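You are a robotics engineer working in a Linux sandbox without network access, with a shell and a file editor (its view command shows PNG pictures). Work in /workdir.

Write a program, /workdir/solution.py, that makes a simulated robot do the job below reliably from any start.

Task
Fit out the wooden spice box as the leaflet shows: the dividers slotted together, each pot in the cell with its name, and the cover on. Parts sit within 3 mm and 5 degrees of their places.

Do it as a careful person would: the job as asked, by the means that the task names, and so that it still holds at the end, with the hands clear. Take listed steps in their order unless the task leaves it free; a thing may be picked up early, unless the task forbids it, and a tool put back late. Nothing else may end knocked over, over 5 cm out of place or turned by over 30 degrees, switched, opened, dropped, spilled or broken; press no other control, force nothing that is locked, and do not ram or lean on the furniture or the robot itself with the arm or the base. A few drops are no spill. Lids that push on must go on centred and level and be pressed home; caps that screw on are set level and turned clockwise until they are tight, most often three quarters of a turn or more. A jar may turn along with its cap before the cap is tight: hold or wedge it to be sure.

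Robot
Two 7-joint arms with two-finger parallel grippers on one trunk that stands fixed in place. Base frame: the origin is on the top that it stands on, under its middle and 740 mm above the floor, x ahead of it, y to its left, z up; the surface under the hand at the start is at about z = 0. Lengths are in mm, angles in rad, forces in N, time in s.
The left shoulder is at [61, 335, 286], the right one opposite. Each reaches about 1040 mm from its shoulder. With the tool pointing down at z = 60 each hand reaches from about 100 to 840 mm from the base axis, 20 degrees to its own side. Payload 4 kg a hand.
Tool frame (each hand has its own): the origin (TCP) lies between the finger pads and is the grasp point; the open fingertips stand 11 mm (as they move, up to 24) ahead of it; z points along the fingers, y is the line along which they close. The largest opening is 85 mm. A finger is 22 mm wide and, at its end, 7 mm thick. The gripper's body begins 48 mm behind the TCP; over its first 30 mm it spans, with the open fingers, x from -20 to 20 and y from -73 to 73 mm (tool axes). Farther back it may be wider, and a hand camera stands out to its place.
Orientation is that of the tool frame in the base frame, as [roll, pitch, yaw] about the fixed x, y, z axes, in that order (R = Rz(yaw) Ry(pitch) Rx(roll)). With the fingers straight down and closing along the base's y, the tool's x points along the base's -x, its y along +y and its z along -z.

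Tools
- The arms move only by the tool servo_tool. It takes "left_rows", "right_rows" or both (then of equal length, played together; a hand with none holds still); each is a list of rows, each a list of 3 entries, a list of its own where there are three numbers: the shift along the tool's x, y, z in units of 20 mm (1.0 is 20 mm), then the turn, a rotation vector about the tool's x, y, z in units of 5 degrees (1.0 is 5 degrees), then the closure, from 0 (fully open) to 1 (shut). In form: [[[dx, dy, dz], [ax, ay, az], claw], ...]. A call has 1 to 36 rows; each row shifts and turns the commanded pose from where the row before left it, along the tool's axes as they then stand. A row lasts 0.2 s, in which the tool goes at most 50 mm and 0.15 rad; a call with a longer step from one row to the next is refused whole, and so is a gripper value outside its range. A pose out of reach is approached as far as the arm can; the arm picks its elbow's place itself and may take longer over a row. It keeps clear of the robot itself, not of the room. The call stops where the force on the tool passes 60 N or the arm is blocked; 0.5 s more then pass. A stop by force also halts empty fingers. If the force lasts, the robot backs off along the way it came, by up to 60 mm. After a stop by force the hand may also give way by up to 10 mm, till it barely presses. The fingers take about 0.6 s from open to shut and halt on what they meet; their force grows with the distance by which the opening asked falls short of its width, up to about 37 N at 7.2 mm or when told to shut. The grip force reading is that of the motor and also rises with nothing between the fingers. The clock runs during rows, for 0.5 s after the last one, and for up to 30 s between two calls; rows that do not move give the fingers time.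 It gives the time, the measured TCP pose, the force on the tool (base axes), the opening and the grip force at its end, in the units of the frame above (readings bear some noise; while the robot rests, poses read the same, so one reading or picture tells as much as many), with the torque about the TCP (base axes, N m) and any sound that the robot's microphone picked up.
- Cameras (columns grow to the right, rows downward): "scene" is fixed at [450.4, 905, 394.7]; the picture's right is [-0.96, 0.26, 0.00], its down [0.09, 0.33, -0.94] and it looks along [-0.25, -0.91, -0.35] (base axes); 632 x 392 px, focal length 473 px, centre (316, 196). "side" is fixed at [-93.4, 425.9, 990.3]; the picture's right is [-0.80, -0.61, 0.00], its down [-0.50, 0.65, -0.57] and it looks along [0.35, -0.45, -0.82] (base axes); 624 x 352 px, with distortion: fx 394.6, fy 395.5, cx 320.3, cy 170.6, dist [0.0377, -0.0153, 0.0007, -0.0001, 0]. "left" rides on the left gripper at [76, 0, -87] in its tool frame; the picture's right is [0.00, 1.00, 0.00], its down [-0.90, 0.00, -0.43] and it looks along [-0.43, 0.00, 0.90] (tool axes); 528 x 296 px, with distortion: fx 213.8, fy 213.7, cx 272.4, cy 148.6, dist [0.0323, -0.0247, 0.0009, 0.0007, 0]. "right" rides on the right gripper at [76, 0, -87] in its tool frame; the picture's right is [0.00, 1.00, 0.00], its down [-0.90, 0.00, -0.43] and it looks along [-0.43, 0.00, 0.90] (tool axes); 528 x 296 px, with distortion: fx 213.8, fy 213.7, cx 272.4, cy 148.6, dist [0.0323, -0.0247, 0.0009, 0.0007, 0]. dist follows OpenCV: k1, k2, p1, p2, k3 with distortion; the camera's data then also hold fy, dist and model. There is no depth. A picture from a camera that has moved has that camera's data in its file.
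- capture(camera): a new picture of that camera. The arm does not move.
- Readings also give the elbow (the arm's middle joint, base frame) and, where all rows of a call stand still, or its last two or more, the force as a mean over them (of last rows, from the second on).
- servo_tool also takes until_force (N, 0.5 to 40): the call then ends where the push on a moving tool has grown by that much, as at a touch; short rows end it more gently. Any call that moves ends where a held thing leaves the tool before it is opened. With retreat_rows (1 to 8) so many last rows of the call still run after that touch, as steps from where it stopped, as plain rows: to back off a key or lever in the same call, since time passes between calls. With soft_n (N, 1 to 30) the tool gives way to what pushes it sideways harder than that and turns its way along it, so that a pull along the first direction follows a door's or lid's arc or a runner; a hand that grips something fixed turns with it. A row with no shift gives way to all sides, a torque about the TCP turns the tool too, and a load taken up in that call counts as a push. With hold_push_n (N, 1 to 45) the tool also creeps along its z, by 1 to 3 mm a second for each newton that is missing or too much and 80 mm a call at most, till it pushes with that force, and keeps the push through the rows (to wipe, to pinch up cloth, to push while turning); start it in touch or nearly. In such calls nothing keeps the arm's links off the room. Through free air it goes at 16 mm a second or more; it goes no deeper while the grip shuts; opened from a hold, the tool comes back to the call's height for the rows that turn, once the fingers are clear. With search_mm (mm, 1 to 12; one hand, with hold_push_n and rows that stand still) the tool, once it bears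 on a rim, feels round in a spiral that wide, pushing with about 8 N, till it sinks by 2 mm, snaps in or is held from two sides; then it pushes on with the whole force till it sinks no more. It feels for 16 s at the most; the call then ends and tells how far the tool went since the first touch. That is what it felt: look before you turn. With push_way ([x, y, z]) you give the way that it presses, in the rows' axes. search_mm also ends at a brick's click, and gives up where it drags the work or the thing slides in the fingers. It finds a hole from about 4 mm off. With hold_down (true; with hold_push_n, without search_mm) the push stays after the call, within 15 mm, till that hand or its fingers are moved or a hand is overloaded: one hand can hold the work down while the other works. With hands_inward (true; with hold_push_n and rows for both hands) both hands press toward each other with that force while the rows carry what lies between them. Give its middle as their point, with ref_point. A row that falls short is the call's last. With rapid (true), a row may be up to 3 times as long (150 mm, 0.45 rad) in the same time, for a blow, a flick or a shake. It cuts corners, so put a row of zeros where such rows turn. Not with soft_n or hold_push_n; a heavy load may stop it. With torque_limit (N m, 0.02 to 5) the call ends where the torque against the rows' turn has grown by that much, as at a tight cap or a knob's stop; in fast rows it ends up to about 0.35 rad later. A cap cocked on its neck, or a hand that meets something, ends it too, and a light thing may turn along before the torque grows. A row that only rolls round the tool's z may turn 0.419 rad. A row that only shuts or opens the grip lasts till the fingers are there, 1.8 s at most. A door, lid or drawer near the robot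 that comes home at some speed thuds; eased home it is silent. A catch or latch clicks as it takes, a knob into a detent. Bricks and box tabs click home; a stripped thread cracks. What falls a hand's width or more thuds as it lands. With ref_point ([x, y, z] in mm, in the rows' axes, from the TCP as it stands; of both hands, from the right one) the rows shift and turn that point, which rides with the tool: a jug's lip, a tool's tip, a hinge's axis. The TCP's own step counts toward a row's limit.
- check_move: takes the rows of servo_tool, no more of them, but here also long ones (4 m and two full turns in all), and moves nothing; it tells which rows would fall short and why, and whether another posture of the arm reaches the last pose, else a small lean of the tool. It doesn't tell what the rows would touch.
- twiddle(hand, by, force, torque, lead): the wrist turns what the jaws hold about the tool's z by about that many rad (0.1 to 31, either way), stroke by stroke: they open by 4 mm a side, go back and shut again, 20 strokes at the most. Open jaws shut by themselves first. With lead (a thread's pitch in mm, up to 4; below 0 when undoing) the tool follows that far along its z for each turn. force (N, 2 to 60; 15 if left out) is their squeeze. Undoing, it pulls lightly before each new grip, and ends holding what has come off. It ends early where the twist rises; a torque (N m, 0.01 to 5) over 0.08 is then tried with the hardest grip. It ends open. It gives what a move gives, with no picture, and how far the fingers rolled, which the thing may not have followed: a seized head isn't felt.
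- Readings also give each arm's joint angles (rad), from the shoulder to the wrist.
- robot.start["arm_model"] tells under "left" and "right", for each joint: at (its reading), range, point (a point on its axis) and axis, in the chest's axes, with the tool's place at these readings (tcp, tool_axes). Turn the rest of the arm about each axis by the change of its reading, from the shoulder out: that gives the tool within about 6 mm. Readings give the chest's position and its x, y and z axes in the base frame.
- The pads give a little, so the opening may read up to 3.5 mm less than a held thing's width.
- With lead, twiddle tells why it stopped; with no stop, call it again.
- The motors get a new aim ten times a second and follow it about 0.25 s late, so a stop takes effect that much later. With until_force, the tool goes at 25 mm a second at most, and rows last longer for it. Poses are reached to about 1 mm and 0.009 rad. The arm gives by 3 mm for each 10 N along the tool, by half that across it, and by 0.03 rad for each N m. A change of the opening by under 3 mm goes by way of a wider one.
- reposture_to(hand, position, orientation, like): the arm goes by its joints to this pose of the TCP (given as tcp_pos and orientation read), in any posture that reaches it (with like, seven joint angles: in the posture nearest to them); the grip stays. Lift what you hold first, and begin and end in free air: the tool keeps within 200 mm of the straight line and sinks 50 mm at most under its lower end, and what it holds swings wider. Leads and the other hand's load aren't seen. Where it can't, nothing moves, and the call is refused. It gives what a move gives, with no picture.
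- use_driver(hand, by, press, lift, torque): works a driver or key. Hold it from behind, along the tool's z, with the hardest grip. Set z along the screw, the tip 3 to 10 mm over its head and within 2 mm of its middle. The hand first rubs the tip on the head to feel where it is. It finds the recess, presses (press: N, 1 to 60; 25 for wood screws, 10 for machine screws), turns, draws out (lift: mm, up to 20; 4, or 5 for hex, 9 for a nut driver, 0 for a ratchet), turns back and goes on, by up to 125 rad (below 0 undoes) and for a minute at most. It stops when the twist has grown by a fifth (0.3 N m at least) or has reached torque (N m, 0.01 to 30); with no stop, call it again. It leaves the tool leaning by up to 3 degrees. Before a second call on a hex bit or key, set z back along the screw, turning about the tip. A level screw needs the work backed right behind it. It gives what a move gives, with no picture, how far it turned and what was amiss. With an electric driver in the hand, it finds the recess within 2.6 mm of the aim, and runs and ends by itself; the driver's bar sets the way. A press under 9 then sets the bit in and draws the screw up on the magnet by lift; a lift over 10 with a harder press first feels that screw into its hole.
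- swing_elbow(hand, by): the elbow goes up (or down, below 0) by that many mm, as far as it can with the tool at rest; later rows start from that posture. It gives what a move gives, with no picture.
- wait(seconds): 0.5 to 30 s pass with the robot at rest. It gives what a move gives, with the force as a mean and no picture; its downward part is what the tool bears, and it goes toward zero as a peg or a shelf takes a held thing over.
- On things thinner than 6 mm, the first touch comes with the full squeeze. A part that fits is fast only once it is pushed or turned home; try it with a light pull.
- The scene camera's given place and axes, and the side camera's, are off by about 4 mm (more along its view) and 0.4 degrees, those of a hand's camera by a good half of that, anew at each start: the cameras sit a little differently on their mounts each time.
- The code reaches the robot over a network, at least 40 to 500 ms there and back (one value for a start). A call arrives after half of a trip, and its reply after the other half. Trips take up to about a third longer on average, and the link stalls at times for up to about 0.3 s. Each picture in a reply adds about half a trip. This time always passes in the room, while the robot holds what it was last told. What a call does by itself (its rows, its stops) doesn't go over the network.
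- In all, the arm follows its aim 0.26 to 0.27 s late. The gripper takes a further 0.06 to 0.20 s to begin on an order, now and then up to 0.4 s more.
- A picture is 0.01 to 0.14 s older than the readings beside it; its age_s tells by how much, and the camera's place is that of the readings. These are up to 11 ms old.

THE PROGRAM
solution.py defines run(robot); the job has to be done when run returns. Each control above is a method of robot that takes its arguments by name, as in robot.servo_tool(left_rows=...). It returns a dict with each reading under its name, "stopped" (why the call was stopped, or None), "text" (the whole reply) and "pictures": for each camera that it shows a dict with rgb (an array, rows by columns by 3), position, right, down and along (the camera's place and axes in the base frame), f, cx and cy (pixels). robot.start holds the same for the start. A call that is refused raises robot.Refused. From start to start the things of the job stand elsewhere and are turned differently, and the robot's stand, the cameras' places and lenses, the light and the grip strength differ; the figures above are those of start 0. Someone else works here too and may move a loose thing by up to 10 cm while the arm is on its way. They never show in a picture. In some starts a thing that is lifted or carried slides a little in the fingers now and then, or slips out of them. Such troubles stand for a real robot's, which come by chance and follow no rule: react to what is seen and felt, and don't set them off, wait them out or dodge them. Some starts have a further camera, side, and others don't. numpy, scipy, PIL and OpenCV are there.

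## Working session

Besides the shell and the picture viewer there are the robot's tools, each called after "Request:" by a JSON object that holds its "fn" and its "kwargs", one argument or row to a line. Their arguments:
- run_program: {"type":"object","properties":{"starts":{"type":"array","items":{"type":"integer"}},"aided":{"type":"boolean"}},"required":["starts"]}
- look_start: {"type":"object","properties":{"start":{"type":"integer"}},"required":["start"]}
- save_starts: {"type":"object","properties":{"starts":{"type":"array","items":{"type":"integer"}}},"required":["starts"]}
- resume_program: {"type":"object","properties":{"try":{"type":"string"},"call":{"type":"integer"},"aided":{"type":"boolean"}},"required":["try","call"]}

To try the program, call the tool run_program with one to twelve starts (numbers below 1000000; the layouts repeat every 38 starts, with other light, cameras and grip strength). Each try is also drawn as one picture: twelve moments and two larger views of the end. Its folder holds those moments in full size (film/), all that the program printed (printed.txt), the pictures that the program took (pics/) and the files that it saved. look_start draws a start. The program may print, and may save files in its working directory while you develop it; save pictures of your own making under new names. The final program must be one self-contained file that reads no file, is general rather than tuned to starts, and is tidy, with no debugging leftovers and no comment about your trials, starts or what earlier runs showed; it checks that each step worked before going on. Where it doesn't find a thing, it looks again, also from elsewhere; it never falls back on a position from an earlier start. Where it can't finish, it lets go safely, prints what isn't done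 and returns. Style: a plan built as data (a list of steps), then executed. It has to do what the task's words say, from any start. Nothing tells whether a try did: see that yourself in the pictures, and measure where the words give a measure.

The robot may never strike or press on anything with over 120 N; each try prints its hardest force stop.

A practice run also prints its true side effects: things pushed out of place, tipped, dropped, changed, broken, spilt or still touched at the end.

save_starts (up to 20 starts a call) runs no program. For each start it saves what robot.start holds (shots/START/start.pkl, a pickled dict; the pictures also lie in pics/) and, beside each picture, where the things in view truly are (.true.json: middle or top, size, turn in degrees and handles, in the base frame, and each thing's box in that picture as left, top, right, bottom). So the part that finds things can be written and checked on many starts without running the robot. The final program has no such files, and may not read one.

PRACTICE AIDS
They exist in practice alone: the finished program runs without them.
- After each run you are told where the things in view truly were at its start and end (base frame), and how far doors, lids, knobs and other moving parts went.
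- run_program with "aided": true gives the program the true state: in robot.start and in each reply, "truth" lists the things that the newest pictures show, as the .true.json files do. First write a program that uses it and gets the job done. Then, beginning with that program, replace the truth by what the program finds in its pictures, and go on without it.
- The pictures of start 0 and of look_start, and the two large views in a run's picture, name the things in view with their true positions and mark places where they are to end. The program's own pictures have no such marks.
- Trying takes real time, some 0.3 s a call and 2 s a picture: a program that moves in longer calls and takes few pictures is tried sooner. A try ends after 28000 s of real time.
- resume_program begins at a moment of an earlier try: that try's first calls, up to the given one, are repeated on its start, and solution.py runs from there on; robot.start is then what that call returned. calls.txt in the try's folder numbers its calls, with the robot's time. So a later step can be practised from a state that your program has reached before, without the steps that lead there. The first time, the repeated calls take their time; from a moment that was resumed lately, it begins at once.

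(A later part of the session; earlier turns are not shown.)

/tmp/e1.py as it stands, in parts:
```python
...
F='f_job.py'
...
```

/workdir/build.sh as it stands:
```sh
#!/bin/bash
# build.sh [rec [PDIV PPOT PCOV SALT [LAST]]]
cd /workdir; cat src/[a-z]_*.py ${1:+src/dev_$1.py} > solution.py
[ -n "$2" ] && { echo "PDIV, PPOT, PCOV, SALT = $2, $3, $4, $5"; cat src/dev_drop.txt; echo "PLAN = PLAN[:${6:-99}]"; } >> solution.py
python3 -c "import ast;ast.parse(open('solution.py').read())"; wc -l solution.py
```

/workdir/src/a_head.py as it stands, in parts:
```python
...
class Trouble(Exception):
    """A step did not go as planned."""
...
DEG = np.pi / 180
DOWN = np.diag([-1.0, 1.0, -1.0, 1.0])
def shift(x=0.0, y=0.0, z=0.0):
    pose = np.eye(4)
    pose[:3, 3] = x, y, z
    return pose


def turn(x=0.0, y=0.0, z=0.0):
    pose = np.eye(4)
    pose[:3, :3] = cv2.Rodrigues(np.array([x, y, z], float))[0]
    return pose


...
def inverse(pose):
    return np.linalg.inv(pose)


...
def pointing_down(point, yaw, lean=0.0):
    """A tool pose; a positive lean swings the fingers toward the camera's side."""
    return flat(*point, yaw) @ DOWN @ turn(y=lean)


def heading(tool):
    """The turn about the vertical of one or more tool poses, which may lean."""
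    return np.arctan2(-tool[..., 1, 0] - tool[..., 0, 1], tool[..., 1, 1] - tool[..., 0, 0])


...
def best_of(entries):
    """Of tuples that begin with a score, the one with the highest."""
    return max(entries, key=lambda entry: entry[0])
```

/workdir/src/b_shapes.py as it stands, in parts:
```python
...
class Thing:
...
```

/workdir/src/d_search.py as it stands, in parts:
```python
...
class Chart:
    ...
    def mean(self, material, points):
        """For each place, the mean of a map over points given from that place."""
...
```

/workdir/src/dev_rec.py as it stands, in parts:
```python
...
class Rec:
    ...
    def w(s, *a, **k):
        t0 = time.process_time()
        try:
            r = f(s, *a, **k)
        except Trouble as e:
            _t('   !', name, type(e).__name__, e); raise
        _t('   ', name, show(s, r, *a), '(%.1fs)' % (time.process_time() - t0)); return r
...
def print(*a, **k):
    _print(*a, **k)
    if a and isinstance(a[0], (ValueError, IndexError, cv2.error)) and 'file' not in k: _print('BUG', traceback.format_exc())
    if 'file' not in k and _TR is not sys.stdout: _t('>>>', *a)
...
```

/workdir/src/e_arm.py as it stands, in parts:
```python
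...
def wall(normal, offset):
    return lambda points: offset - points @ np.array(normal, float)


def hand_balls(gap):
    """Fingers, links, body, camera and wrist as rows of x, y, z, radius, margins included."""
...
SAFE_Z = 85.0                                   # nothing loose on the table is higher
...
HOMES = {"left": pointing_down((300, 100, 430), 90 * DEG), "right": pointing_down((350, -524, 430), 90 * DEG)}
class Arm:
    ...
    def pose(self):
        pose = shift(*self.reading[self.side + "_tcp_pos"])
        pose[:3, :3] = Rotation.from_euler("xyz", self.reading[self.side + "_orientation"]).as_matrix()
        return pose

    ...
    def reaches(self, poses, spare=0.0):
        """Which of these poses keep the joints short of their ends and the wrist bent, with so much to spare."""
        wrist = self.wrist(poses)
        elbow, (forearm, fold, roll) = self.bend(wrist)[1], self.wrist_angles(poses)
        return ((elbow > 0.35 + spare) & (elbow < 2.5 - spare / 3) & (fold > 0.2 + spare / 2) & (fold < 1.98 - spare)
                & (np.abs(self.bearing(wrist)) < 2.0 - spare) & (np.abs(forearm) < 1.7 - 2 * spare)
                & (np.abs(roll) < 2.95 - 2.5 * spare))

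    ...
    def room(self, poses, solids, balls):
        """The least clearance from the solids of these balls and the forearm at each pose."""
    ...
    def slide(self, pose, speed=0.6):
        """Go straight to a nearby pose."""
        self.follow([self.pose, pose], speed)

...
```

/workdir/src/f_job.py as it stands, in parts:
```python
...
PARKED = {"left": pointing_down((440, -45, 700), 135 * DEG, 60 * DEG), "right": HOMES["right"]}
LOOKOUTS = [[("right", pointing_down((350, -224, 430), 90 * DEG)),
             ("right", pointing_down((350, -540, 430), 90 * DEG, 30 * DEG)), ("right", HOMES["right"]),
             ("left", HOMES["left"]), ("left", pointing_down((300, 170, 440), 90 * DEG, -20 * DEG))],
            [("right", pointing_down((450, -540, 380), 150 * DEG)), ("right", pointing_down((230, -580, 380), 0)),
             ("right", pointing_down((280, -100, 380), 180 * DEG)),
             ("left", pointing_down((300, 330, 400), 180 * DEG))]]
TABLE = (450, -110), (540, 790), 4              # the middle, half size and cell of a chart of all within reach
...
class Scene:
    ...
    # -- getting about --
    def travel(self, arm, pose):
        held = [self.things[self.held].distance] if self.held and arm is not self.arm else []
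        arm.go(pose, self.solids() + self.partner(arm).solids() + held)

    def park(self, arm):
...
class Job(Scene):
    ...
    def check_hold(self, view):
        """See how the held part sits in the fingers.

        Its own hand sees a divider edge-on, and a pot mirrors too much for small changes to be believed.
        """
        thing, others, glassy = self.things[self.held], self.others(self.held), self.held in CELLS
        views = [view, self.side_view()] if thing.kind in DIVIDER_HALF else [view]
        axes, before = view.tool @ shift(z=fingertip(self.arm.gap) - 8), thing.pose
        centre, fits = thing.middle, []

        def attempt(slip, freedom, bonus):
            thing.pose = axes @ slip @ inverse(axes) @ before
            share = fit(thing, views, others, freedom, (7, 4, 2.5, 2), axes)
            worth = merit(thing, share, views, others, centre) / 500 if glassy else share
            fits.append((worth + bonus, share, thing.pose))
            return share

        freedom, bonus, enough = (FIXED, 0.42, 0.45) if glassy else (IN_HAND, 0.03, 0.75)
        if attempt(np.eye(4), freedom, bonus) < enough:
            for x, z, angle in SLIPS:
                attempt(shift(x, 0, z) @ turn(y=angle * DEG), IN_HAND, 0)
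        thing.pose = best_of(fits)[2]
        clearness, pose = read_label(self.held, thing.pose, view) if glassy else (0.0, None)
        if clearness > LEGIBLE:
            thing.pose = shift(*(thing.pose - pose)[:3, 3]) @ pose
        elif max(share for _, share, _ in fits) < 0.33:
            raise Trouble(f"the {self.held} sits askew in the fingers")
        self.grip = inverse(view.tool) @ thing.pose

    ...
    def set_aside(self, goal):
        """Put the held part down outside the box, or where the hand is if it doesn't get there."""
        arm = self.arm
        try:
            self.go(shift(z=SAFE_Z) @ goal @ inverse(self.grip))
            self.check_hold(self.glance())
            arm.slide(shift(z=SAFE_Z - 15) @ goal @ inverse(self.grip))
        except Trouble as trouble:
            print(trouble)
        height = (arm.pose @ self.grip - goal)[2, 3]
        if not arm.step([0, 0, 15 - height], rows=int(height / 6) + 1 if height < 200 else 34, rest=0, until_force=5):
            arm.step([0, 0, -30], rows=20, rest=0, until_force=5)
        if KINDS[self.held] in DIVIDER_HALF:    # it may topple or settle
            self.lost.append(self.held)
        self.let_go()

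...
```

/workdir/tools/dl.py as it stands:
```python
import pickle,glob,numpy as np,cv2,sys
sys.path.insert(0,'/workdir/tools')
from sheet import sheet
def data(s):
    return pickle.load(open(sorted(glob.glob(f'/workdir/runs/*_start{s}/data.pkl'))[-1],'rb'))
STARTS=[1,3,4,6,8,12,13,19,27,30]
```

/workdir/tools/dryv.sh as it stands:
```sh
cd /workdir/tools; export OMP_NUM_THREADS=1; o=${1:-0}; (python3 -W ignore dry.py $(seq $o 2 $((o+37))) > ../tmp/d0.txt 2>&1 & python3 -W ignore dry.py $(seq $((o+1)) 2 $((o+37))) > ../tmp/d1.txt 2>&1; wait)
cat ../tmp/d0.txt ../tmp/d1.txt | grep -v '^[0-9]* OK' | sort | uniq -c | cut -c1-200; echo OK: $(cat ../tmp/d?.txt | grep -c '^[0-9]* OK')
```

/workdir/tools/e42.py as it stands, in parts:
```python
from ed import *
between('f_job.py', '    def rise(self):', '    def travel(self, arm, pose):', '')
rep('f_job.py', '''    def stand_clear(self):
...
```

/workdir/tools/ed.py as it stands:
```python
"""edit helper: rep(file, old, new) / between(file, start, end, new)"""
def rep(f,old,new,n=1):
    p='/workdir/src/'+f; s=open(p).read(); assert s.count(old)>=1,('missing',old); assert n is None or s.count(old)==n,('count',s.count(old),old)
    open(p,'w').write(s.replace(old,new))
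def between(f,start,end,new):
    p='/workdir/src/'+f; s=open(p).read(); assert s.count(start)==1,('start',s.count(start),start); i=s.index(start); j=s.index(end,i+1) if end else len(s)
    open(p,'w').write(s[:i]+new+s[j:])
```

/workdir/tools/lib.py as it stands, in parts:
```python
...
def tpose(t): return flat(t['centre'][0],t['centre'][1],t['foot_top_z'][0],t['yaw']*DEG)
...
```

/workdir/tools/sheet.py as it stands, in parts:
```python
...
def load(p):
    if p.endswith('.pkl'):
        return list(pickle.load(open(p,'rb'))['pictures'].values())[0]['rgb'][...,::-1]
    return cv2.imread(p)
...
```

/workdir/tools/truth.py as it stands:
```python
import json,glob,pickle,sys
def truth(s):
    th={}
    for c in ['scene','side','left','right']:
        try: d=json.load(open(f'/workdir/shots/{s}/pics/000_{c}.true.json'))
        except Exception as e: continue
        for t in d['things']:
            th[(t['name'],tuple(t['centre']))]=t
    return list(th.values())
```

```bash
cd /workdir/tools; cat > p45.py <<'E'
from lib import *
from truth import truth
import types
cands={'old':pointing_down((300,330,400),180*DEG),'a':pointing_down((250,300,400),180*DEG),'b':pointing_down((230,290,400),180*DEG),'c':pointing_down((300,230,400),180*DEG),'d':pointing_down((260,260,400),180*DEG)}
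res={k:[] for k in cands}; rest=[]
for n in range(38):
    st=pickle.load(open(f'/workdir/shots/{n}/start.pkl','rb')); J=Job(types.SimpleNamespace(start=st)); T=truth(n)
    L=[t for t in T if 'leaflet' in t['name']][0]; F=tpose(L)@shift(y=-96.5)
    a=round((L['yaw']+90)/45)*45*DEG; w=np.array([np.cos(a),np.sin(a),0]); v=np.cross(w,[0,0,1]); S=[wall(w,w@F[:3,3]+215),wall(v,v@F[:3,3]+790),Thing('stand',F).distance]
    for k,p in cands.items():
        A=J.arms['left']; res[k].append((A.room(p[None],S,hand_balls(85))[0].round(),A.reaches(p[None],0.12)[0]))
    rest.append([J.arms[s].room(p[None],S,hand_balls(85))[0].round() for s,p in [*PARKED.items(),*HOMES.items(),*LOOKOUTS[0],*LOOKOUTS[1]]])
for k,r in res.items(): r=np.array(r); print(k,np.sort(r[:,0])[:8],r[:,1].mean())
print(np.min(rest,0))
E
python3 -W ignore p45.py
```

```text
old [-34. -34. -33. -31. -19.  10. 188. 193.] 1.0
a [ 22.  23.  24.  26.  37.  66. 238. 243.] 1.0
b [ 43.  44.  45.  47.  58.  87. 255. 263.] 1.0
c [ 36.  37.  38.  40.  51.  80. 188. 193.] 1.0
d [ 43.  44.  45.  47.  58.  87. 228. 233.] 1.0
[122.  91. 158.  91. 175. 136.  91. 158. 121.  49.  72. 208. -34.]
```

```bash
cd /workdir/tools; cat > e46.py <<'E'
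from ed import *
f='f_job.py'
rep(f,'("left", pointing_down((300, 330, 400), 180 * DEG))','("left", pointing_down((230, 290, 400), 180 * DEG))')
rep(f,'''    def travel(self, arm, pose):
''','''    def travel(self, arm, pose):
        if arm.room(pose[None], self.fixed, hand_balls(arm.width or arm.opening))[0] < -8:
            raise Trouble(f"the {arm.side} arm has no room at {np.round(pose[:3, 3])}")
''')
rep(f,'''        thing.pose = best_of(fits)[2]
        clearness, pose''','''        thing.pose = best_of(fits)[2]
        if glassy:                              # only the label shows a turn about its own axis
            thing.pose = thing.pose @ turn(z=-heading(inverse(before) @ thing.pose @ DOWN))
        clearness, pose''')
rep(f,'''            arm.slide(shift(z=SAFE_Z - 15) @ goal @ inverse(self.grip))
        except''','''            righted = shift(z=SAFE_Z - 15) @ goal @ inverse(self.grip)
            if arm.room(righted[None], self.fixed, arm.balls)[0] > -8 and arm.reaches(righted[None])[0]:
                arm.slide(righted)
        except''')
E
python3 e46.py; cd ..; ./build.sh rec; cat tools/lib.py | head -20; grep -n "def read_label" -A32 src/d_search.py
```

```text
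2304 solution.py
import sys; sys.path.insert(0,'/workdir/tools')
from dl import *
import glob as _g
for _f in sorted(_g.glob('/workdir/src/[a-z]_*.py')): exec(compile(open(_f).read(),_f,'exec'))
np.set_printoptions(precision=2,suppress=True,linewidth=200)
def views(s):
    d=data(s); E={'left':Eye(),'right':Eye()}; out=[]
    for l in d['log']:
        v=View(l['pic'],E[l['side']],l['pose'],l['gap']); v.tag=l['tag']; v.side=l['side']; v.raw=l['pic']['rgb']; out.append(v)
    return out,d['truth']
def tpose(t): return flat(t['centre'][0],t['centre'][1],t['foot_top_z'][0],t['yaw']*DEG)
def show(v,k=1.0): return np.clip(v.rgb[...,::-1]*k,0,255).astype(np.uint8)
def pixel_rays(v,step=1):
    h,w=v.free.shape; uv=grid(np.arange(0,h,step),np.arange(0,w,step))[:,::-1].astype(np.float64)
    K=np.array([[v.focal[0],0,v.centre[0]],[0,v.focal[1],v.centre[1]],[0,0,1]])
    xy=cv2.undistortPoints(uv[:,None],K,np.array(v.lens,float))[:,0]
    return np.c_[xy,np.ones(len(xy))]@v.camera[:3,:3].T
KIND={'wooden spice box':'box','glazed cover':'cover','long divider':'long','short divider':'short',**{n+' pot':n for n in CELLS}}
def true_things(T):
    out=[]
316:def read_label(name, pose, view, reach=3):
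317-    """How clearly a name shows on a lid, and the pot's pose turned and shifted by up to reach to suit it."""
318-    if unit(view.origin - carry(pose, [0, 0, POT_HEIGHT])) @ pose[:3, 2] < 0.35:
319-        return 0.0, pose
320-    half = int(2 * reach) + 42
321-    axis = (np.arange(2 * half) - half + 0.5) / 2
322-    points = carry(pose, grid(-axis, axis, [POT_HEIGHT])[:, [1, 0, 2]]).reshape(2 * half, 2 * half, 3)
323-    lid, label = fine_detail(np.log(view.sample(view.rgb, points)[0][..., 1] + 25)), label_image(name)
324-    margins = (np.array(lid.shape) - label.shape) // 2 - int(2 * reach)
325-
326-    def match(angle):
327-        turned = cv2.warpAffine(lid, cv2.getRotationMatrix2D((half - 0.5, half - 0.5), -angle, 1), lid.shape)
328-        scores = cv2.matchTemplate(turned[margins[0]:-margins[0], margins[1]:-margins[1]], label, cv2.TM_CCOEFF_NORMED)
329-        _, score, _, (column, row) = cv2.minMaxLoc(scores)
330-        return score, angle, (column - int(2 * reach)) / 2, (int(2 * reach) - row) / 2
331-
332-    rough = max(map(match, np.arange(0.0, 360, 3)))[1]
333-    score, angle, x, y = max(map(match, rough + np.arange(-2, 2.1, 0.5)))
334-    return score, pose @ turn(z=angle * DEG) @ shift(x, y)
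335-
336-
337-def name_scores(pose, views, farther=()):
338-    """For each spice, how well a pot's label and colour suit it; farther views count for the colour alone."""
339-    colours = spice_scores(pose, [*views, *farther])
340-    return {name: np.log(colours[name] + 0.02) + 8 * max(LEGIBLE, *(read_label(name, pose, view)[0] for view in views))
341-            for name in CELLS}
342-
343-
344-def name_of(pose, views):
345-    scores = name_scores(pose, views)
346-    return max(scores, key=scores.get)
```

```bash
cd /workdir/tools; cat > e47.py <<'E'
from ed import *
f='f_job.py'
rep(f,'''    def travel(self, arm, pose):
        if arm.room(pose[None], self.fixed, hand_balls(arm.width or arm.opening))[0] < -8:
''','''    def has_room(self, arm, pose):
        """Whether an arm at a pose stays off the walls, the leaflet's stand and the robot, margins aside."""
        return arm.room(pose[None], self.fixed, hand_balls(arm.width or arm.opening))[0] > -8

    def travel(self, arm, pose):
        if not self.has_room(arm, pose):
''')
rep(f,'''arm.room(righted[None], self.fixed, arm.balls)[0] > -8 and arm.reaches(righted[None])[0]:''','''self.has_room(arm, righted) and arm.reaches(righted):''')
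E
python3 e47.py; cd ..; ./build.sh rec; time bash tools/dryv.sh 0; grep -h "no room" tmp/d?.txt | wc -l;  time LIE=1 bash tools/dryv.sh 38
```

```text
2308 solution.py
OK: 38
0
      1 46 FAIL long:r>l@[340, -110, 190](279,0.68,0.70) seek[30, 20] seek[30, 20] seek[30, 20] seek[30, 20] seek[30, 20] seek[30, 20] | 210s 93 calls 26 pics cpu 7
     20 no hand can move the left divider
OK: 37
real	0m59.668s
user	1m48.233s
sys	0m0.187s

real	1m15.143s
user	2m21.221s
sys	0m0.184s
```

```bash
cd /workdir; cp -r src hist/v18
```

```text
(no output)
```

Request:
{"fn": "run_program", "kwargs": {
  "starts": [141,179,184,155,171,160,172,182,185,189,157,166]
}}

```text
start 141: the program ran to its end; ended at 734 s after 425 calls; force stops 0; side effects: none; picture: runs/035_start141/film.png
truly, at the start (base frame, mm): wooden spice box middle [231.0, -140.0, 19.0], turned -87.0 degrees; long divider middle [323.0, 352.0, 25.0], turned -92.0 degrees; short divider middle [275.0, 354.0, 25.0], turned -92.0 degrees; short divider middle [371.0, 350.0, 25.0], turned -92.0 degrees; turmeric pot middle [444.0, -352.0, 24.0], turned 13.0 degrees; chilli pot middle [179.0, -454.0, 25.0], turned 88.0 degrees; cardamom pot middle [257.0, -563.0, 24.0], turned -129.0 degrees; salt pot middle [361.0, -388.0, 36.0], turned 93.0 degrees; mustard pot middle [348.0, -309.0, 36.0], turned 56.0 degrees; cumin pot middle [183.0, -342.0, 24.0], turned -93.0 degrees; glazed cover middle [214.0, 119.0, 39.0], turned -90.0 degrees; spice box leaflet middle [536.0, -82.0, 133.0], turned -93.0 degrees; jar board middle [315.0, -400.0, 6.0], turned -90.0 degrees
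truly, at the end (base frame, mm): wooden spice box middle [231.0, -140.0, 19.0], turned -87.0 degrees; long divider middle [231.0, -140.0, 21.0], turned 93.0 degrees; short divider middle [229.0, -108.0, 21.0], turned 2.0 degrees; short divider middle [233.0, -172.0, 21.0], turned -177.0 degrees; turmeric pot middle [259.0, -75.0, 32.0], turned -87.0 degrees; chilli pot middle [263.0, -140.0, 32.0], turned -88.0 degrees; cardamom pot middle [265.0, -203.0, 32.0], turned -87.0 degrees; salt pot middle [195.0, -78.0, 32.0], turned -88.0 degrees; mustard pot middle [198.0, -141.0, 32.0], turned -87.0 degrees; cumin pot middle [200.0, -206.0, 32.0], turned -88.0 degrees; glazed cover middle [231.0, -141.0, 61.0], turned -87.0 degrees; jar board middle [315.0, -400.0, 6.0], turned -90.0 degrees
Done: install the long divider
Done: install the left divider
Done: install the right divider
Done: install the turmeric
Done: install the chilli
Done: install the cardamom
Done: install the salt
Done: install the mustard
Done: install the cumin
Done: look over the turmeric
Done: look over the chilli
Done: look over the cardamom
Done: look over the salt
Done: look over the mustard
Done: look over the cumin
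Done: install the cover
clock 734 calls 425 cpu 93

start 179: the program ran to its end; ended at 625 s after 369 calls; force stops 0; side effects: none; picture: runs/035_start179/film.png
truly, at the start (base frame, mm): wooden spice box middle [231.0, -140.0, 19.0], turned -87.0 degrees; long divider middle [323.0, 352.0, 25.0], turned -92.0 degrees; short divider middle [275.0, 354.0, 25.0], turned -92.0 degrees; short divider middle [371.0, 350.0, 25.0], turned -92.0 degrees; turmeric pot middle [444.0, -352.0, 24.0], turned 13.0 degrees; chilli pot middle [179.0, -454.0, 25.0], turned 88.0 degrees; cardamom pot middle [257.0, -563.0, 24.0], turned -129.0 degrees; salt pot middle [361.0, -388.0, 36.0], turned 93.0 degrees; mustard pot middle [348.0, -309.0, 36.0], turned 56.0 degrees; cumin pot middle [183.0, -342.0, 24.0], turned -93.0 degrees; glazed cover middle [214.0, 119.0, 39.0], turned -90.0 degrees; spice box leaflet middle [536.0, -82.0, 133.0], turned -93.0 degrees; jar board middle [315.0, -400.0, 6.0], turned -90.0 degrees
truly, at the end (base frame, mm): wooden spice box middle [231.0, -140.0, 19.0], turned -87.0 degrees; long divider middle [231.0, -140.0, 21.0], turned 93.0 degrees; short divider middle [232.0, -172.0, 21.0], turned -178.0 degrees; short divider middle [229.0, -109.0, 21.0], turned -177.0 degrees; turmeric pot middle [260.0, -75.0, 32.0], turned -87.0 degrees; chilli pot middle [263.0, -139.0, 32.0], turned -88.0 degrees; cardamom pot middle [266.0, -202.0, 32.0], turned -87.0 degrees; salt pot middle [196.0, -78.0, 32.0], turned -87.0 degrees; mustard pot middle [197.0, -142.0, 32.0], turned -88.0 degrees; cumin pot middle [203.0, -207.0, 32.0], turned -87.0 degrees; glazed cover middle [232.0, -140.0, 61.0], turned -87.0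 degrees; jar board middle [315.0, -400.0, 6.0], turned -90.0 degrees
Done: install the long divider
Done: install the left divider
Done: install the right divider
Done: install the turmeric
Done: install the chilli
Done: install the cardamom
Done: install the salt
Done: install the mustard
Done: install the cumin
Done: look over the turmeric
Done: look over the chilli
Done: look over the cardamom
Done: look over the salt
Done: look over the mustard
Done: look over the cumin
Done: install the cover
clock 625 calls 369 cpu 77

start 184: the program ran to its end; ended at 742 s after 350 calls; force stops 0; side effects: none; picture: runs/035_start184/film.png
truly, at the start (base frame, mm): wooden spice box middle [235.0, -129.0, 19.0], turned -87.0 degrees; long divider middle [289.0, 352.0, 25.0], turned -87.0 degrees; short divider middle [241.0, 350.0, 25.0], turned -87.0 degrees; short divider middle [337.0, 355.0, 25.0], turned -87.0 degrees; turmeric pot middle [322.0, -566.0, 24.0], turned -149.0 degrees; chilli pot middle [322.0, -410.0, 36.0], turned 46.0 degrees; cardamom pot middle [451.0, -359.0, 24.0], turned 125.0 degrees; salt pot middle [370.0, -176.0, 24.0], turned -120.0 degrees; mustard pot middle [197.0, -540.0, 24.0], turned 156.0 degrees; cumin pot middle [158.0, -287.0, 24.0], turned 162.0 degrees; glazed cover middle [186.0, 110.0, 39.0], turned -1.0 degrees; spice box leaflet middle [541.0, -33.0, 133.0], turned -89.0 degrees; jar board middle [315.0, -400.0, 6.0], turned -90.0 degrees; divider board middle [296.0, 232.0, 11.0], turned -87.0 degrees
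truly, at the end (base frame, mm): wooden spice box middle [235.0, -129.0, 19.0], turned -88.0 degrees; long divider middle [235.0, -129.0, 21.0], turned 93.0 degrees; short divider middle [237.0, -161.0, 21.0], turned 3.0 degrees; short divider middle [234.0, -97.0, 21.0], turned 3.0 degrees; turmeric pot middle [264.0, -64.0, 32.0], turned -88.0 degrees; chilli pot middle [267.0, -129.0, 32.0], turned -87.0 degrees; cardamom pot middle [271.0, -191.0, 32.0], turned -88.0 degrees; salt pot middle [201.0, -67.0, 32.0], turned -87.0 degrees; mustard pot middle [204.0, -130.0, 32.0], turned -88.0 degrees; cumin pot middle [206.0, -195.0, 32.0], turned -87.0 degrees; glazed cover middle [236.0, -129.0, 61.0], turned -88.0 degrees; jar board middle [315.0, -400.0, 6.0], turned -90.0 degrees
the last pot is not in sight
Done: install the long divider
Done: install the left divider
the right divider has moved
Done: install the right divider
Done: install the turmeric
Done: install the chilli
Done: install the cardamom
Done: install the salt
Done: install the mustard
Done: install the cumin
Done: look over the turmeric
Done: look over the chilli
Done: look over the cardamom
Done: look over the salt
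Done: look over the mustard
Done: look over the cumin
Done: install the cover
clock 742 calls 350 cpu 65

start 155: the program ran to its end; ended at 571 s after 330 calls; force stops 0; side effects: none; picture: runs/035_start155/film.png
truly, at the start (base frame, mm): wooden spice box middle [300.0, -86.0, 19.0], turned 178.0 degrees; long divider middle [315.0, 350.0, 25.0], turned -90.0 degrees; short divider middle [267.0, 350.0, 25.0], turned -90.0 degrees; short divider middle [363.0, 350.0, 25.0], turned -90.0 degrees; turmeric pot middle [457.0, -423.0, 24.0], turned 59.0 degrees; chilli pot middle [172.0, -232.0, 24.0], turned 108.0 degrees; cardamom pot middle [286.0, -324.0, 36.0], turned 36.0 degrees; salt pot middle [242.0, -454.0, 36.0], turned -24.0 degrees; mustard pot middle [263.0, -580.0, 24.0], turned 133.0 degrees; cumin pot middle [359.0, -210.0, 24.0], turned -148.0 degrees; glazed cover middle [184.0, 121.0, 38.0], turned 11.0 degrees; spice box leaflet middle [533.0, -57.0, 133.0], turned -92.0 degrees; jar board middle [315.0, -400.0, 6.0], turned -90.0 degrees
truly, at the end (base frame, mm): wooden spice box middle [300.0, -86.0, 19.0], turned 178.0 degrees; long divider middle [300.0, -86.0, 21.0], turned -3.0 degrees; short divider middle [268.0, -84.0, 21.0], turned 88.0 degrees; short divider middle [332.0, -87.0, 21.0], turned -92.0 degrees; turmeric pot middle [363.0, -120.0, 32.0], turned 178.0 degrees; chilli pot middle [299.0, -118.0, 32.0], turned 178.0 degrees; cardamom pot middle [235.0, -115.0, 32.0], turned 179.0 degrees; salt pot middle [365.0, -57.0, 32.0], turned 178.0 degrees; mustard pot middle [302.0, -53.0, 32.0], turned 178.0 degrees; cumin pot middle [237.0, -51.0, 32.0], turned 176.0 degrees; glazed cover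 middle [300.0, -85.0, 61.0], turned -2.0 degrees; jar board middle [315.0, -400.0, 6.0], turned -90.0 degrees
Done: install the long divider
Done: install the left divider
Done: install the right divider
Done: install the turmeric
Done: install the chilli
Done: install the cardamom
Done: install the salt
Done: install the mustard
Done: install the cumin
Done: look over the turmeric
Done: look over the chilli
Done: look over the cardamom
Done: look over the salt
Done: look over the mustard
Done: look over the cumin
Done: install the cover
clock 570 calls 330 cpu 63

start 171: the program ran to its end; ended at 631 s after 389 calls; force stops 0; side effects: none; picture: runs/035_start171/film.png
truly, at the start (base frame, mm): wooden spice box middle [185.0, 20.0, 19.0], turned -90.0 degrees; long divider middle [273.0, 488.0, 25.0], turned -93.0 degrees; short divider middle [225.0, 491.0, 25.0], turned -93.0 degrees; short divider middle [320.0, 485.0, 25.0], turned -93.0 degrees; turmeric pot middle [269.0, -404.0, 28.0], turned -5.0 degrees; chilli pot middle [250.0, -298.0, 36.0], turned 1.0 degrees; cardamom pot middle [189.0, -420.0, 24.0], turned -105.0 degrees; salt pot middle [331.0, -56.0, 24.0], turned 0.0 degrees; mustard pot middle [223.0, -134.0, 36.0], turned -98.0 degrees; cumin pot middle [112.0, -235.0, 24.0], turned -132.0 degrees; glazed cover middle [411.0, 446.0, 36.0], turned -94.0 degrees; spice box leaflet middle [487.0, 59.0, 133.0], turned -89.0 degrees; jar board middle [265.0, -250.0, 6.0], turned -90.0 degrees; divider board middle [266.0, 368.0, 11.0], turned -93.0 degrees
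truly, at the end (base frame, mm): wooden spice box middle [185.0, 20.0, 19.0], turned -90.0 degrees; long divider middle [185.0, 20.0, 21.0], turned 90.0 degrees; short divider middle [185.0, 52.0, 21.0], turned 180.0 degrees; short divider middle [184.0, -12.0, 21.0], turned 180.0 degrees; turmeric pot middle [217.0, 84.0, 32.0], turned -90.0 degrees; chilli pot middle [217.0, 20.0, 32.0], turned -90.0 degrees; cardamom pot middle [216.0, -45.0, 32.0], turned -89.0 degrees; salt pot middle [153.0, 85.0, 32.0], turned -91.0 degrees; mustard pot middle [153.0, 20.0, 32.0], turned -90.0 degrees; cumin pot middle [152.0, -45.0, 32.0], turned -90.0 degrees; glazed cover middle [185.0, 19.0, 61.0], turned -90.0 degrees
Done: install the long divider
Done: install the left divider
Done: install the right divider
Done: install the turmeric
Done: install the chilli
Done: install the cardamom
Done: install the salt
Done: install the mustard
Done: install the cumin
Done: look over the turmeric
Done: look over the chilli
Done: look over the cardamom
Done: look over the salt
Done: look over the mustard
Done: look over the cumin
the cover is not between the fingers
Done: install the cover
clock 631 calls 389 cpu 70

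start 160: the program ran to its end; ended at 476 s after 292 calls; force stops 0; side effects: none; picture: runs/035_start160/film.png
truly, at the start (base frame, mm): wooden spice box middle [399.0, -279.0, 19.0], turned -45.0 degrees; long divider middle [122.0, 114.0, 25.0], turned -47.0 degrees; short divider middle [87.0, 81.0, 25.0], turned -47.0 degrees; short divider middle [157.0, 147.0, 25.0], turned -47.0 degrees; turmeric pot middle [524.0, -244.0, 24.0], turned 127.0 degrees; chilli pot middle [706.0, -488.0, 36.0], turned -144.0 degrees; cardamom pot middle [722.0, -295.0, 24.0], turned 62.0 degrees; salt pot middle [448.0, -463.0, 24.0], turned -60.0 degrees; mustard pot middle [696.0, -632.0, 24.0], turned -155.0 degrees; cumin pot middle [678.0, -385.0, 36.0], turned -25.0 degrees; glazed cover middle [251.0, -76.0, 42.0], turned 147.0 degrees; spice box leaflet middle [546.0, 1.0, 133.0], turned -43.0 degrees; jar board middle [664.0, -455.0, 6.0], turned -41.0 degrees; divider board middle [204.0, 27.0, 11.0], turned -47.0 degrees
truly, at the end (base frame, mm): wooden spice box middle [399.0, -279.0, 19.0], turned -45.0 degrees; long divider middle [400.0, -279.0, 21.0], turned -45.0 degrees; short divider middle [423.0, -302.0, 21.0], turned -135.0 degrees; short divider middle [377.0, -256.0, 21.0], turned 45.0 degrees; turmeric pot middle [376.0, -212.0, 32.0], turned -45.0 degrees; chilli pot middle [423.0, -255.0, 32.0], turned -45.0 degrees; cardamom pot middle [467.0, -301.0, 32.0], turned -45.0 degrees; salt pot middle [332.0, -257.0, 32.0], turned -45.0 degrees; mustard pot middle [376.0, -301.0, 32.0], turned -45.0 degrees; cumin pot middle [424.0, -347.0, 32.0], turned -45.0 degrees; glazed cover middle [400.0, -279.0, 61.0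], turned 135.0 degrees
Done: install the long divider
Done: install the left divider
Done: install the right divider
Done: install the turmeric
Done: install the chilli
Done: install the cardamom
Done: install the salt
Done: install the mustard
Done: install the cumin
Done: look over the turmeric
Done: look over the chilli
Done: look over the cardamom
Done: look over the salt
Done: look over the mustard
Done: look over the cumin
Done: install the cover
clock 476 calls 292 cpu 54

start 172: the program ran to its end; ended at 514 s after 323 calls; force stops 0; side effects: none; picture: runs/035_start172/film.png
truly, at the start (base frame, mm): wooden spice box middle [358.0, -337.0, 19.0], turned -106.0 degrees; long divider middle [117.0, 107.0, 25.0], turned -46.0 degrees; short divider middle [83.0, 73.0, 25.0], turned -46.0 degrees; short divider middle [152.0, 140.0, 25.0], turned -46.0 degrees; turmeric pot middle [556.0, -255.0, 24.0], turned -111.0 degrees; chilli pot middle [738.0, -572.0, 24.0], turned -174.0 degrees; cardamom pot middle [440.0, -139.0, 24.0], turned 142.0 degrees; salt pot middle [518.0, -190.0, 24.0], turned 139.0 degrees; mustard pot middle [656.0, -627.0, 24.0], turned -76.0 degrees; cumin pot middle [727.0, -471.0, 36.0], turned 129.0 degrees; glazed cover middle [279.0, -61.0, 42.0], turned -46.0 degrees; spice box leaflet middle [548.0, 3.0, 133.0], turned -43.0 degrees; jar board middle [644.0, -454.0, 6.0], turned -59.0 degrees
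truly, at the end (base frame, mm): wooden spice box middle [358.0, -337.0, 19.0], turned -105.0 degrees; long divider middle [358.0, -337.0, 21.0], turned 75.0 degrees; short divider middle [350.0, -368.0, 21.0], turned 165.0 degrees; short divider middle [366.0, -306.0, 21.0], turned 164.0 degrees; turmeric pot middle [406.0, -284.0, 32.0], turned -106.0 degrees; chilli pot middle [389.0, -346.0, 32.0], turned -105.0 degrees; cardamom pot middle [372.0, -407.0, 32.0], turned -105.0 degrees; salt pot middle [345.0, -266.0, 32.0], turned -106.0 degrees; mustard pot middle [327.0, -329.0, 32.0], turned -105.0 degrees; cumin pot middle [310.0, -391.0, 32.0], turned -106.0 degrees; glazed cover middle [358.0, -337.0, 61.0], turned -106.0 degrees
Done: install the long divider
Done: install the left divider
Done: install the right divider
the turmeric is not between the fingers
Done: install the turmeric
Done: install the chilli
Done: install the cardamom
Done: install the salt
Done: install the mustard
Done: install the cumin
Done: look over the turmeric
Done: look over the chilli
Done: look over the cardamom
Done: look over the salt
Done: look over the mustard
Done: look over the cumin
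the cover is not between the fingers
Done: install the cover
clock 514 calls 323 cpu 68

start 182: the program ran to its end; ended at 661 s after 318 calls; force stops 0; side effects: none; picture: runs/035_start182/film.png
truly, at the start (base frame, mm): wooden spice box middle [491.0, -221.0, 19.0], turned 140.0 degrees; long divider middle [117.0, 117.0, 25.0], turned -45.0 degrees; short divider middle [83.0, 83.0, 25.0], turned -45.0 degrees; short divider middle [151.0, 151.0, 25.0], turned -45.0 degrees; turmeric pot middle [754.0, -443.0, 36.0], turned -26.0 degrees; chilli pot middle [712.0, -569.0, 30.0], turned -145.0 degrees; cardamom pot middle [552.0, -500.0, 24.0], turned -60.0 degrees; salt pot middle [423.0, -331.0, 24.0], turned -157.0 degrees; mustard pot middle [647.0, -487.0, 36.0], turned -45.0 degrees; cumin pot middle [313.0, -233.0, 24.0], turned -37.0 degrees; glazed cover middle [207.0, -100.0, 41.0], turned 57.0 degrees; spice box leaflet middle [580.0, -34.0, 133.0], turned -45.0 degrees; divider board middle [202.0, 32.0, 11.0], turned -45.0 degrees; jar board middle [644.0, -426.0, 6.0], turned -44.0 degrees
truly, at the end (base frame, mm): wooden spice box middle [491.0, -221.0, 19.0], turned 140.0 degrees; long divider middle [491.0, -221.0, 21.0], turned -40.0 degrees; short divider middle [466.0, -200.0, 21.0], turned -130.0 degrees; short divider middle [515.0, -242.0, 21.0], turned 50.0 degrees; turmeric pot middle [521.0, -287.0, 32.0], turned 140.0 degrees; chilli pot middle [471.0, -244.0, 32.0], turned 138.0 degrees; cardamom pot middle [421.0, -204.0, 32.0], turned 140.0 degrees; salt pot middle [561.0, -238.0, 32.0], turned 140.0 degrees; mustard pot middle [512.0, -196.0, 32.0], turned 140.0 degrees; cumin pot middle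 [463.0, -154.0, 32.0], turned 140.0 degrees; glazed cover middle [491.0, -220.0, 61.0], turned -41.0 degrees
Done: install the long divider
Done: install the left divider
Done: install the right divider
Done: install the turmeric
Done: install the chilli
Done: install the cardamom
Done: install the salt
Done: install the mustard
Done: install the cumin
Done: look over the turmeric
Done: look over the chilli
Done: look over the cardamom
Done: look over the salt
Done: look over the mustard
Done: look over the cumin
Done: install the cover
clock 660 calls 318 cpu 62

start 185: the program ran to its end; ended at 512 s after 322 calls; force stops 0; side effects: none; picture: runs/035_start185/film.png
truly, at the start (base frame, mm): wooden spice box middle [394.0, -287.0, 19.0], turned -58.0 degrees; long divider middle [124.0, 121.0, 25.0], turned -43.0 degrees; short divider middle [91.0, 86.0, 25.0], turned -43.0 degrees; short divider middle [156.0, 156.0, 25.0], turned -43.0 degrees; turmeric pot middle [695.0, -541.0, 36.0], turned 128.0 degrees; chilli pot middle [517.0, -487.0, 24.0], turned -139.0 degrees; cardamom pot middle [579.0, -274.0, 30.0], turned 28.0 degrees; salt pot middle [587.0, -557.0, 24.0], turned 100.0 degrees; mustard pot middle [831.0, -451.0, 24.0], turned -3.0 degrees; cumin pot middle [718.0, -380.0, 36.0], turned 157.0 degrees; glazed cover middle [265.0, -52.0, 42.0], turned 140.0 degrees; spice box leaflet middle [565.0, -17.0, 133.0], turned -47.0 degrees; jar board middle [653.0, -417.0, 6.0], turned -41.0 degrees; divider board middle [211.0, 39.0, 11.0], turned -43.0 degrees
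truly, at the end (base frame, mm): wooden spice box middle [394.0, -287.0, 19.0], turned -58.0 degrees; long divider middle [394.0, -287.0, 21.0], turned 122.0 degrees; short divider middle [411.0, -314.0, 21.0], turned -148.0 degrees; short divider middle [377.0, -260.0, 21.0], turned 32.0 degrees; turmeric pot middle [389.0, -216.0, 32.0], turned -58.0 degrees; chilli pot middle [422.0, -270.0, 32.0], turned -58.0 degrees; cardamom pot middle [454.0, -325.0, 32.0], turned -58.0 degrees; salt pot middle [334.0, -249.0, 32.0], turned -57.0 degrees; mustard pot middle [367.0, -302.0, 32.0], turned -58.0 degrees; cumin pot middle [401.0, -359.0, 32.0], turned -59.0 degrees; glazed cover middle [395.0, -286.0, 61.0], turned 122.0 degrees
Done: install the long divider
Done: install the left divider
Done: install the right divider
Done: install the turmeric
Done: install the chilli
Done: install the cardamom
Done: install the salt
Done: install the mustard
Done: install the cumin
Done: look over the turmeric
Done: look over the chilli
Done: look over the cardamom
Done: look over the salt
Done: look over the mustard
Done: look over the cumin
Done: install the cover
clock 512 calls 322 cpu 63

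start 189: the program ran to its end; ended at 469 s after 293 calls; force stops 0; side effects: none; picture: runs/035_start189/film.png
truly, at the start (base frame, mm): wooden spice box middle [433.0, -274.0, 19.0], turned 133.0 degrees; long divider middle [116.0, 119.0, 25.0], turned -43.0 degrees; short divider middle [83.0, 84.0, 25.0], turned -43.0 degrees; short divider middle [149.0, 154.0, 25.0], turned -43.0 degrees; turmeric pot middle [680.0, -286.0, 28.0], turned 141.0 degrees; chilli pot middle [795.0, -376.0, 24.0], turned -97.0 degrees; cardamom pot middle [696.0, -537.0, 36.0], turned 12.0 degrees; salt pot middle [624.0, -488.0, 36.0], turned 125.0 degrees; mustard pot middle [601.0, -325.0, 36.0], turned 31.0 degrees; cumin pot middle [497.0, -438.0, 24.0], turned 35.0 degrees; glazed cover middle [262.0, -61.0, 42.0], turned 138.0 degrees; spice box leaflet middle [582.0, -15.0, 133.0], turned -45.0 degrees; divider board middle [203.0, 37.0, 11.0], turned -43.0 degrees; jar board middle [647.0, -414.0, 6.0], turned -45.0 degrees
truly, at the end (base frame, mm): wooden spice box middle [433.0, -274.0, 19.0], turned 133.0 degrees; long divider middle [433.0, -273.0, 21.0], turned -47.0 degrees; short divider middle [412.0, -250.0, 21.0], turned -136.0 degrees; short divider middle [455.0, -297.0, 21.0], turned 43.0 degrees; turmeric pot middle [454.0, -342.0, 32.0], turned 134.0 degrees; chilli pot middle [410.0, -295.0, 32.0], turned 133.0 degrees; cardamom pot middle [366.0, -249.0, 32.0], turned 132.0 degrees; salt pot middle [499.0, -299.0, 32.0], turned 134.0 degrees; mustard pot middle [456.0, -252.0, 32.0], turned 132.0 degrees; cumin pot middle [413.0, -205.0, 32.0], turned 133.0 degrees; glazed cover middle [433.0, -273.0, 61.0],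 turned 133.0 degrees
Done: install the long divider
the left divider is not between the fingers
Done: install the left divider
Done: install the right divider
Done: install the turmeric
Done: install the chilli
Done: install the cardamom
Done: install the salt
Done: install the mustard
Done: install the cumin
Done: look over the turmeric
Done: look over the chilli
Done: look over the cardamom
Done: look over the salt
Done: look over the mustard
Done: look over the cumin
Done: install the cover
clock 469 calls 293 cpu 52

start 157: the program ran to its end; ended at 534 s after 328 calls; force stops 0; side effects: none; picture: runs/035_start157/film.png
truly, at the start (base frame, mm): wooden spice box middle [335.0, -130.0, 19.0], turned -90.0 degrees; long divider middle [415.0, 346.0, 25.0], turned -88.0 degrees; short divider middle [368.0, 345.0, 25.0], turned -88.0 degrees; short divider middle [463.0, 348.0, 25.0], turned -88.0 degrees; turmeric pot middle [430.0, -512.0, 36.0], turned 17.0 degrees; chilli pot middle [273.0, -355.0, 24.0], turned 100.0 degrees; cardamom pot middle [480.0, -414.0, 36.0], turned -166.0 degrees; salt pot middle [452.0, -85.0, 24.0], turned -109.0 degrees; mustard pot middle [352.0, -495.0, 36.0], turned 105.0 degrees; cumin pot middle [479.0, -318.0, 36.0], turned -54.0 degrees; glazed cover middle [273.0, 91.0, 37.0], turned 179.0 degrees; spice box leaflet middle [632.0, -21.0, 133.0], turned -87.0 degrees; jar board middle [419.0, -405.0, 6.0], turned -91.0 degrees; divider board middle [420.0, 226.0, 11.0], turned -88.0 degrees
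truly, at the end (base frame, mm): wooden spice box middle [335.0, -130.0, 19.0], turned -90.0 degrees; long divider middle [335.0, -131.0, 21.0], turned -90.0 degrees; short divider middle [336.0, -163.0, 21.0], turned 0.0 degrees; short divider middle [335.0, -99.0, 21.0], turned -180.0 degrees; turmeric pot middle [366.0, -67.0, 32.0], turned -91.0 degrees; chilli pot middle [368.0, -130.0, 32.0], turned -90.0 degrees; cardamom pot middle [367.0, -193.0, 32.0], turned -90.0 degrees; salt pot middle [305.0, -67.0, 32.0], turned -90.0 degrees; mustard pot middle [303.0, -129.0, 32.0], turned -90.0 degrees; cumin pot middle [304.0, -194.0, 32.0], turned -91.0 degrees; glazed cover middle [336.0, -130.0, 61.0], turned 90.0 degrees; jar board middle [419.0, -405.0, 6.0], turned -91.0 degrees
Done: install the long divider
Done: install the left divider
Done: install the right divider
Done: install the turmeric
Done: install the chilli
Done: install the cardamom
Done: install the salt
Done: install the mustard
Done: install the cumin
Done: look over the turmeric
Done: look over the chilli
Done: look over the cardamom
Done: look over the salt
Done: look over the mustard
Done: look over the cumin
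Done: install the cover
clock 534 calls 328 cpu 64

start 166: the program ran to its end; ended at 520 s after 296 calls; force stops 0; side effects: none; picture: runs/035_start166/film.png
truly, at the start (base frame, mm): wooden spice box middle [312.0, -123.0, 19.0], turned -172.0 degrees; long divider middle [378.0, 398.0, 25.0], turned -92.0 degrees; short divider middle [330.0, 400.0, 25.0], turned -92.0 degrees; short divider middle [426.0, 397.0, 25.0], turned -92.0 degrees; turmeric pot middle [386.0, -397.0, 36.0], turned -154.0 degrees; chilli pot middle [482.0, -393.0, 24.0], turned 178.0 degrees; cardamom pot middle [293.0, -469.0, 36.0], turned 131.0 degrees; salt pot middle [250.0, -338.0, 24.0], turned -1.0 degrees; mustard pot middle [427.0, -498.0, 30.0], turned 129.0 degrees; cumin pot middle [204.0, 9.0, 24.0], turned -167.0 degrees; glazed cover middle [223.0, 166.0, 37.0], turned 7.0 degrees; spice box leaflet middle [587.0, -45.0, 133.0], turned -90.0 degrees; jar board middle [365.0, -350.0, 6.0], turned -90.0 degrees; divider board middle [375.0, 278.0, 11.0], turned -92.0 degrees
truly, at the end (base frame, mm): wooden spice box middle [312.0, -123.0, 19.0], turned -172.0 degrees; long divider middle [312.0, -123.0, 21.0], turned -172.0 degrees; short divider middle [280.0, -127.0, 21.0], turned 98.0 degrees; short divider middle [344.0, -118.0, 21.0], turned 98.0 degrees; turmeric pot middle [379.0, -146.0, 32.0], turned -172.0 degrees; chilli pot middle [316.0, -154.0, 32.0], turned -172.0 degrees; cardamom pot middle [253.0, -163.0, 32.0], turned -173.0 degrees; salt pot middle [371.0, -83.0, 32.0], turned -172.0 degrees; mustard pot middle [307.0, -91.0, 32.0], turned -172.0 degrees; cumin pot middle [245.0, -99.0, 32.0], turned -172.0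 degrees; glazed cover middle [311.0, -123.0, 61.0], turned 8.0 degrees
Done: install the long divider
Done: install the left divider
Done: install the right divider
Done: install the turmeric
Done: install the chilli
Done: install the cardamom
Done: install the salt
Done: install the mustard
the cumin has moved
Done: install the cumin
Done: look over the turmeric
Done: look over the chilli
Done: look over the cardamom
Done: look over the salt
Done: look over the mustard
Done: look over the cumin
Done: install the cover
clock 520 calls 296 cpu 52
```

```bash
cd /workdir; cat tools/ev.sh; cat tools/sm.sh; head -c 1500 runs/035_start141/trace.txt; echo; for d in runs/035_*; do echo $d $(grep -o "stop[^ ]* [^|]*" $d/trace.txt | sed 's/[0-9.]\+/N/g' | cut -c1-50 | sort | uniq -c | tr '\n' ';' | cut -c1-300); done
```

```text
# ev.sh RUN PATTERN BEFORE AFTER : trace lines round the first matches
cd /workdir; grep -m${5:-1} -B$3 -A$4 "$2" runs/$1/trace.txt | sed -E 's/ J \[[^]]*\]//; s/  +/ /g; s/ F \[[^]]*\]//; s/\([0-9.]+s\)//; s/; the commanded.*//' | cut -c1-${W:-135}
# sm.sh RUN FROM_PATTERN [LINES] : summary of the decisions
cd /workdir; grep -E "plan |>>>|search |hand_over [dT]|drag>step|straddle|take>|set_aside>step|line_up (h|[0-9])|lower [TF]|check_hold g" runs/$1/trace.txt | sed -E 's/ J \[[^]]*\]//; s/  +/ /g; s/\([0-9.]+s\)//; s/STOP.*/STOP/; s/ F \[[^]]*\]//' | sed -n "/$2/,\$p" | head -${3:-60} | cut -c1-${W:-130}
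#1 2s run>rise>go_home r[7] [ 333.9 -549.   378.2] F [0.2 0.5 0. ] gap 85.2 J [-0.4  0.1  0.3  1.5 -0.   1.5 -2.4]  
#2 7s rise>go_home>straighten r[0] [ 349.8 -524.1  430.1] F [0.4 0.  0. ] gap 85.2 J [-0.6  0.1  0.   1.4 -0.   1.7 -1. ]  
#3 10s run>rise>go_home l[9] [323.9 102.4 380.3] F [-0.2 -0.1  0.4] gap 85.0 J [ 0.4  0.1 -0.4  1.5  0.   1.5  2.4]  
#4 15s rise>go_home>straighten l[0] [300.   99.4 430. ] F [0.8 0.4 0.2] gap 85.0 J [ 0.6  0.1 -0.2  1.4  0.   1.7  0.8]  
#5 16s go>travel>go l[3] [300.1 100.6 430.2] F [ 0.3 -0.1  0. ] gap 85.0 J [ 0.6  0.  -0.2  1.4  0.   1.7  0.8]  
#6 16s PIC left try_step>survey>look_out
#7 18s go>travel>go l[5] [301.2 171.5 441.5] F [-0.1 -0.7 -0.2] gap 85.0 J [ 0.6  0.1 -0.2  1.4  0.3  1.9  0.8]  
#8 18s PIC left try_step>survey>look_out
#9 22s park>travel>go l[14] [439.  -47.1 697.3] F [-0.7  0.4 -0.1] gap 85.0 J [ 0.6 -0.  -0.2  1.1 -0.   1.   0. ]  
#10 24s go>travel>go r[9] [ 350.7 -224.2  430.7] F [0.2 0.3 0.4] gap 85.2 J [-0.1  0.  -0.4  1.5  0.   1.7 -1.9]  
#11 24s PIC right try_step>survey>look_out
#12 26s travel>go>straighten r[0] [ 350.7 -224.6  430.8] F [ 0.7 -0.3 -0.6] gap 85.2 J [-0.1  0.  -0.4  1.5  0.   1.7 -1.9]  
#13 29s go>travel>go r[10] [ 351.7 -540.7  429.4] F [ 0.1 -1.3 -0.4] gap 85.2 J [-0.3 -0.  -0.1  1.6  0.5  1.4 -1.4]  
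#14 29s PIC right try_step>survey>look_out
#15 31s go>travel>go r[6] [ 349.6 -522.8  430.5] F [ 0.2  0.1 -0.1] gap 85.2 J [-0.5  0.1  0.1  1.4 -0.   1.7 -1. ]  
#16 31s PIC right try_step>s
runs/035_start141 5 stopped in row N (left hand): the force on the too; 10 stopped in row N (right hand): the force on the to;
runs/035_start155 3 stopped in row N (left hand): the force on the too; 7 stopped in row N (right hand): the force on the to;
runs/035_start157 3 stopped in row N (left hand): the force on the too; 8 stopped in row N (right hand): the force on the to;
runs/035_start160 10 stopped in row N (right hand): the force on the to;
runs/035_start166 4 stopped in row N (left hand): the force on the too; 6 stopped in row N (right hand): the force on the to;
runs/035_start171 5 stopped in row N (left hand): the force on the too; 1 stopped in row N (left hand): the held thing left ; 7 stopped in row N (right hand): the force on the to;
runs/035_start172 10 stopped in row N (right hand): the force on the to; 2 stopped in row N (right hand): the held thing left;
runs/035_start179 5 stopped in row N (left hand): the force on the too; 8 stopped in row N (right hand): the force on the to;
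runs/035_start182 11 stopped in row N (right hand): the force on the to;
runs/035_start184 1 stopped in row N (left hand): the force on the too; 9 stopped in row N (right hand): the force on the to;
runs/035_start185 11 stopped in row N (right hand): the force on the to;
runs/035_start189 10 stopped in row N (right hand): the force on the to; 1 stopped in row N (right hand): the held thing left;
```

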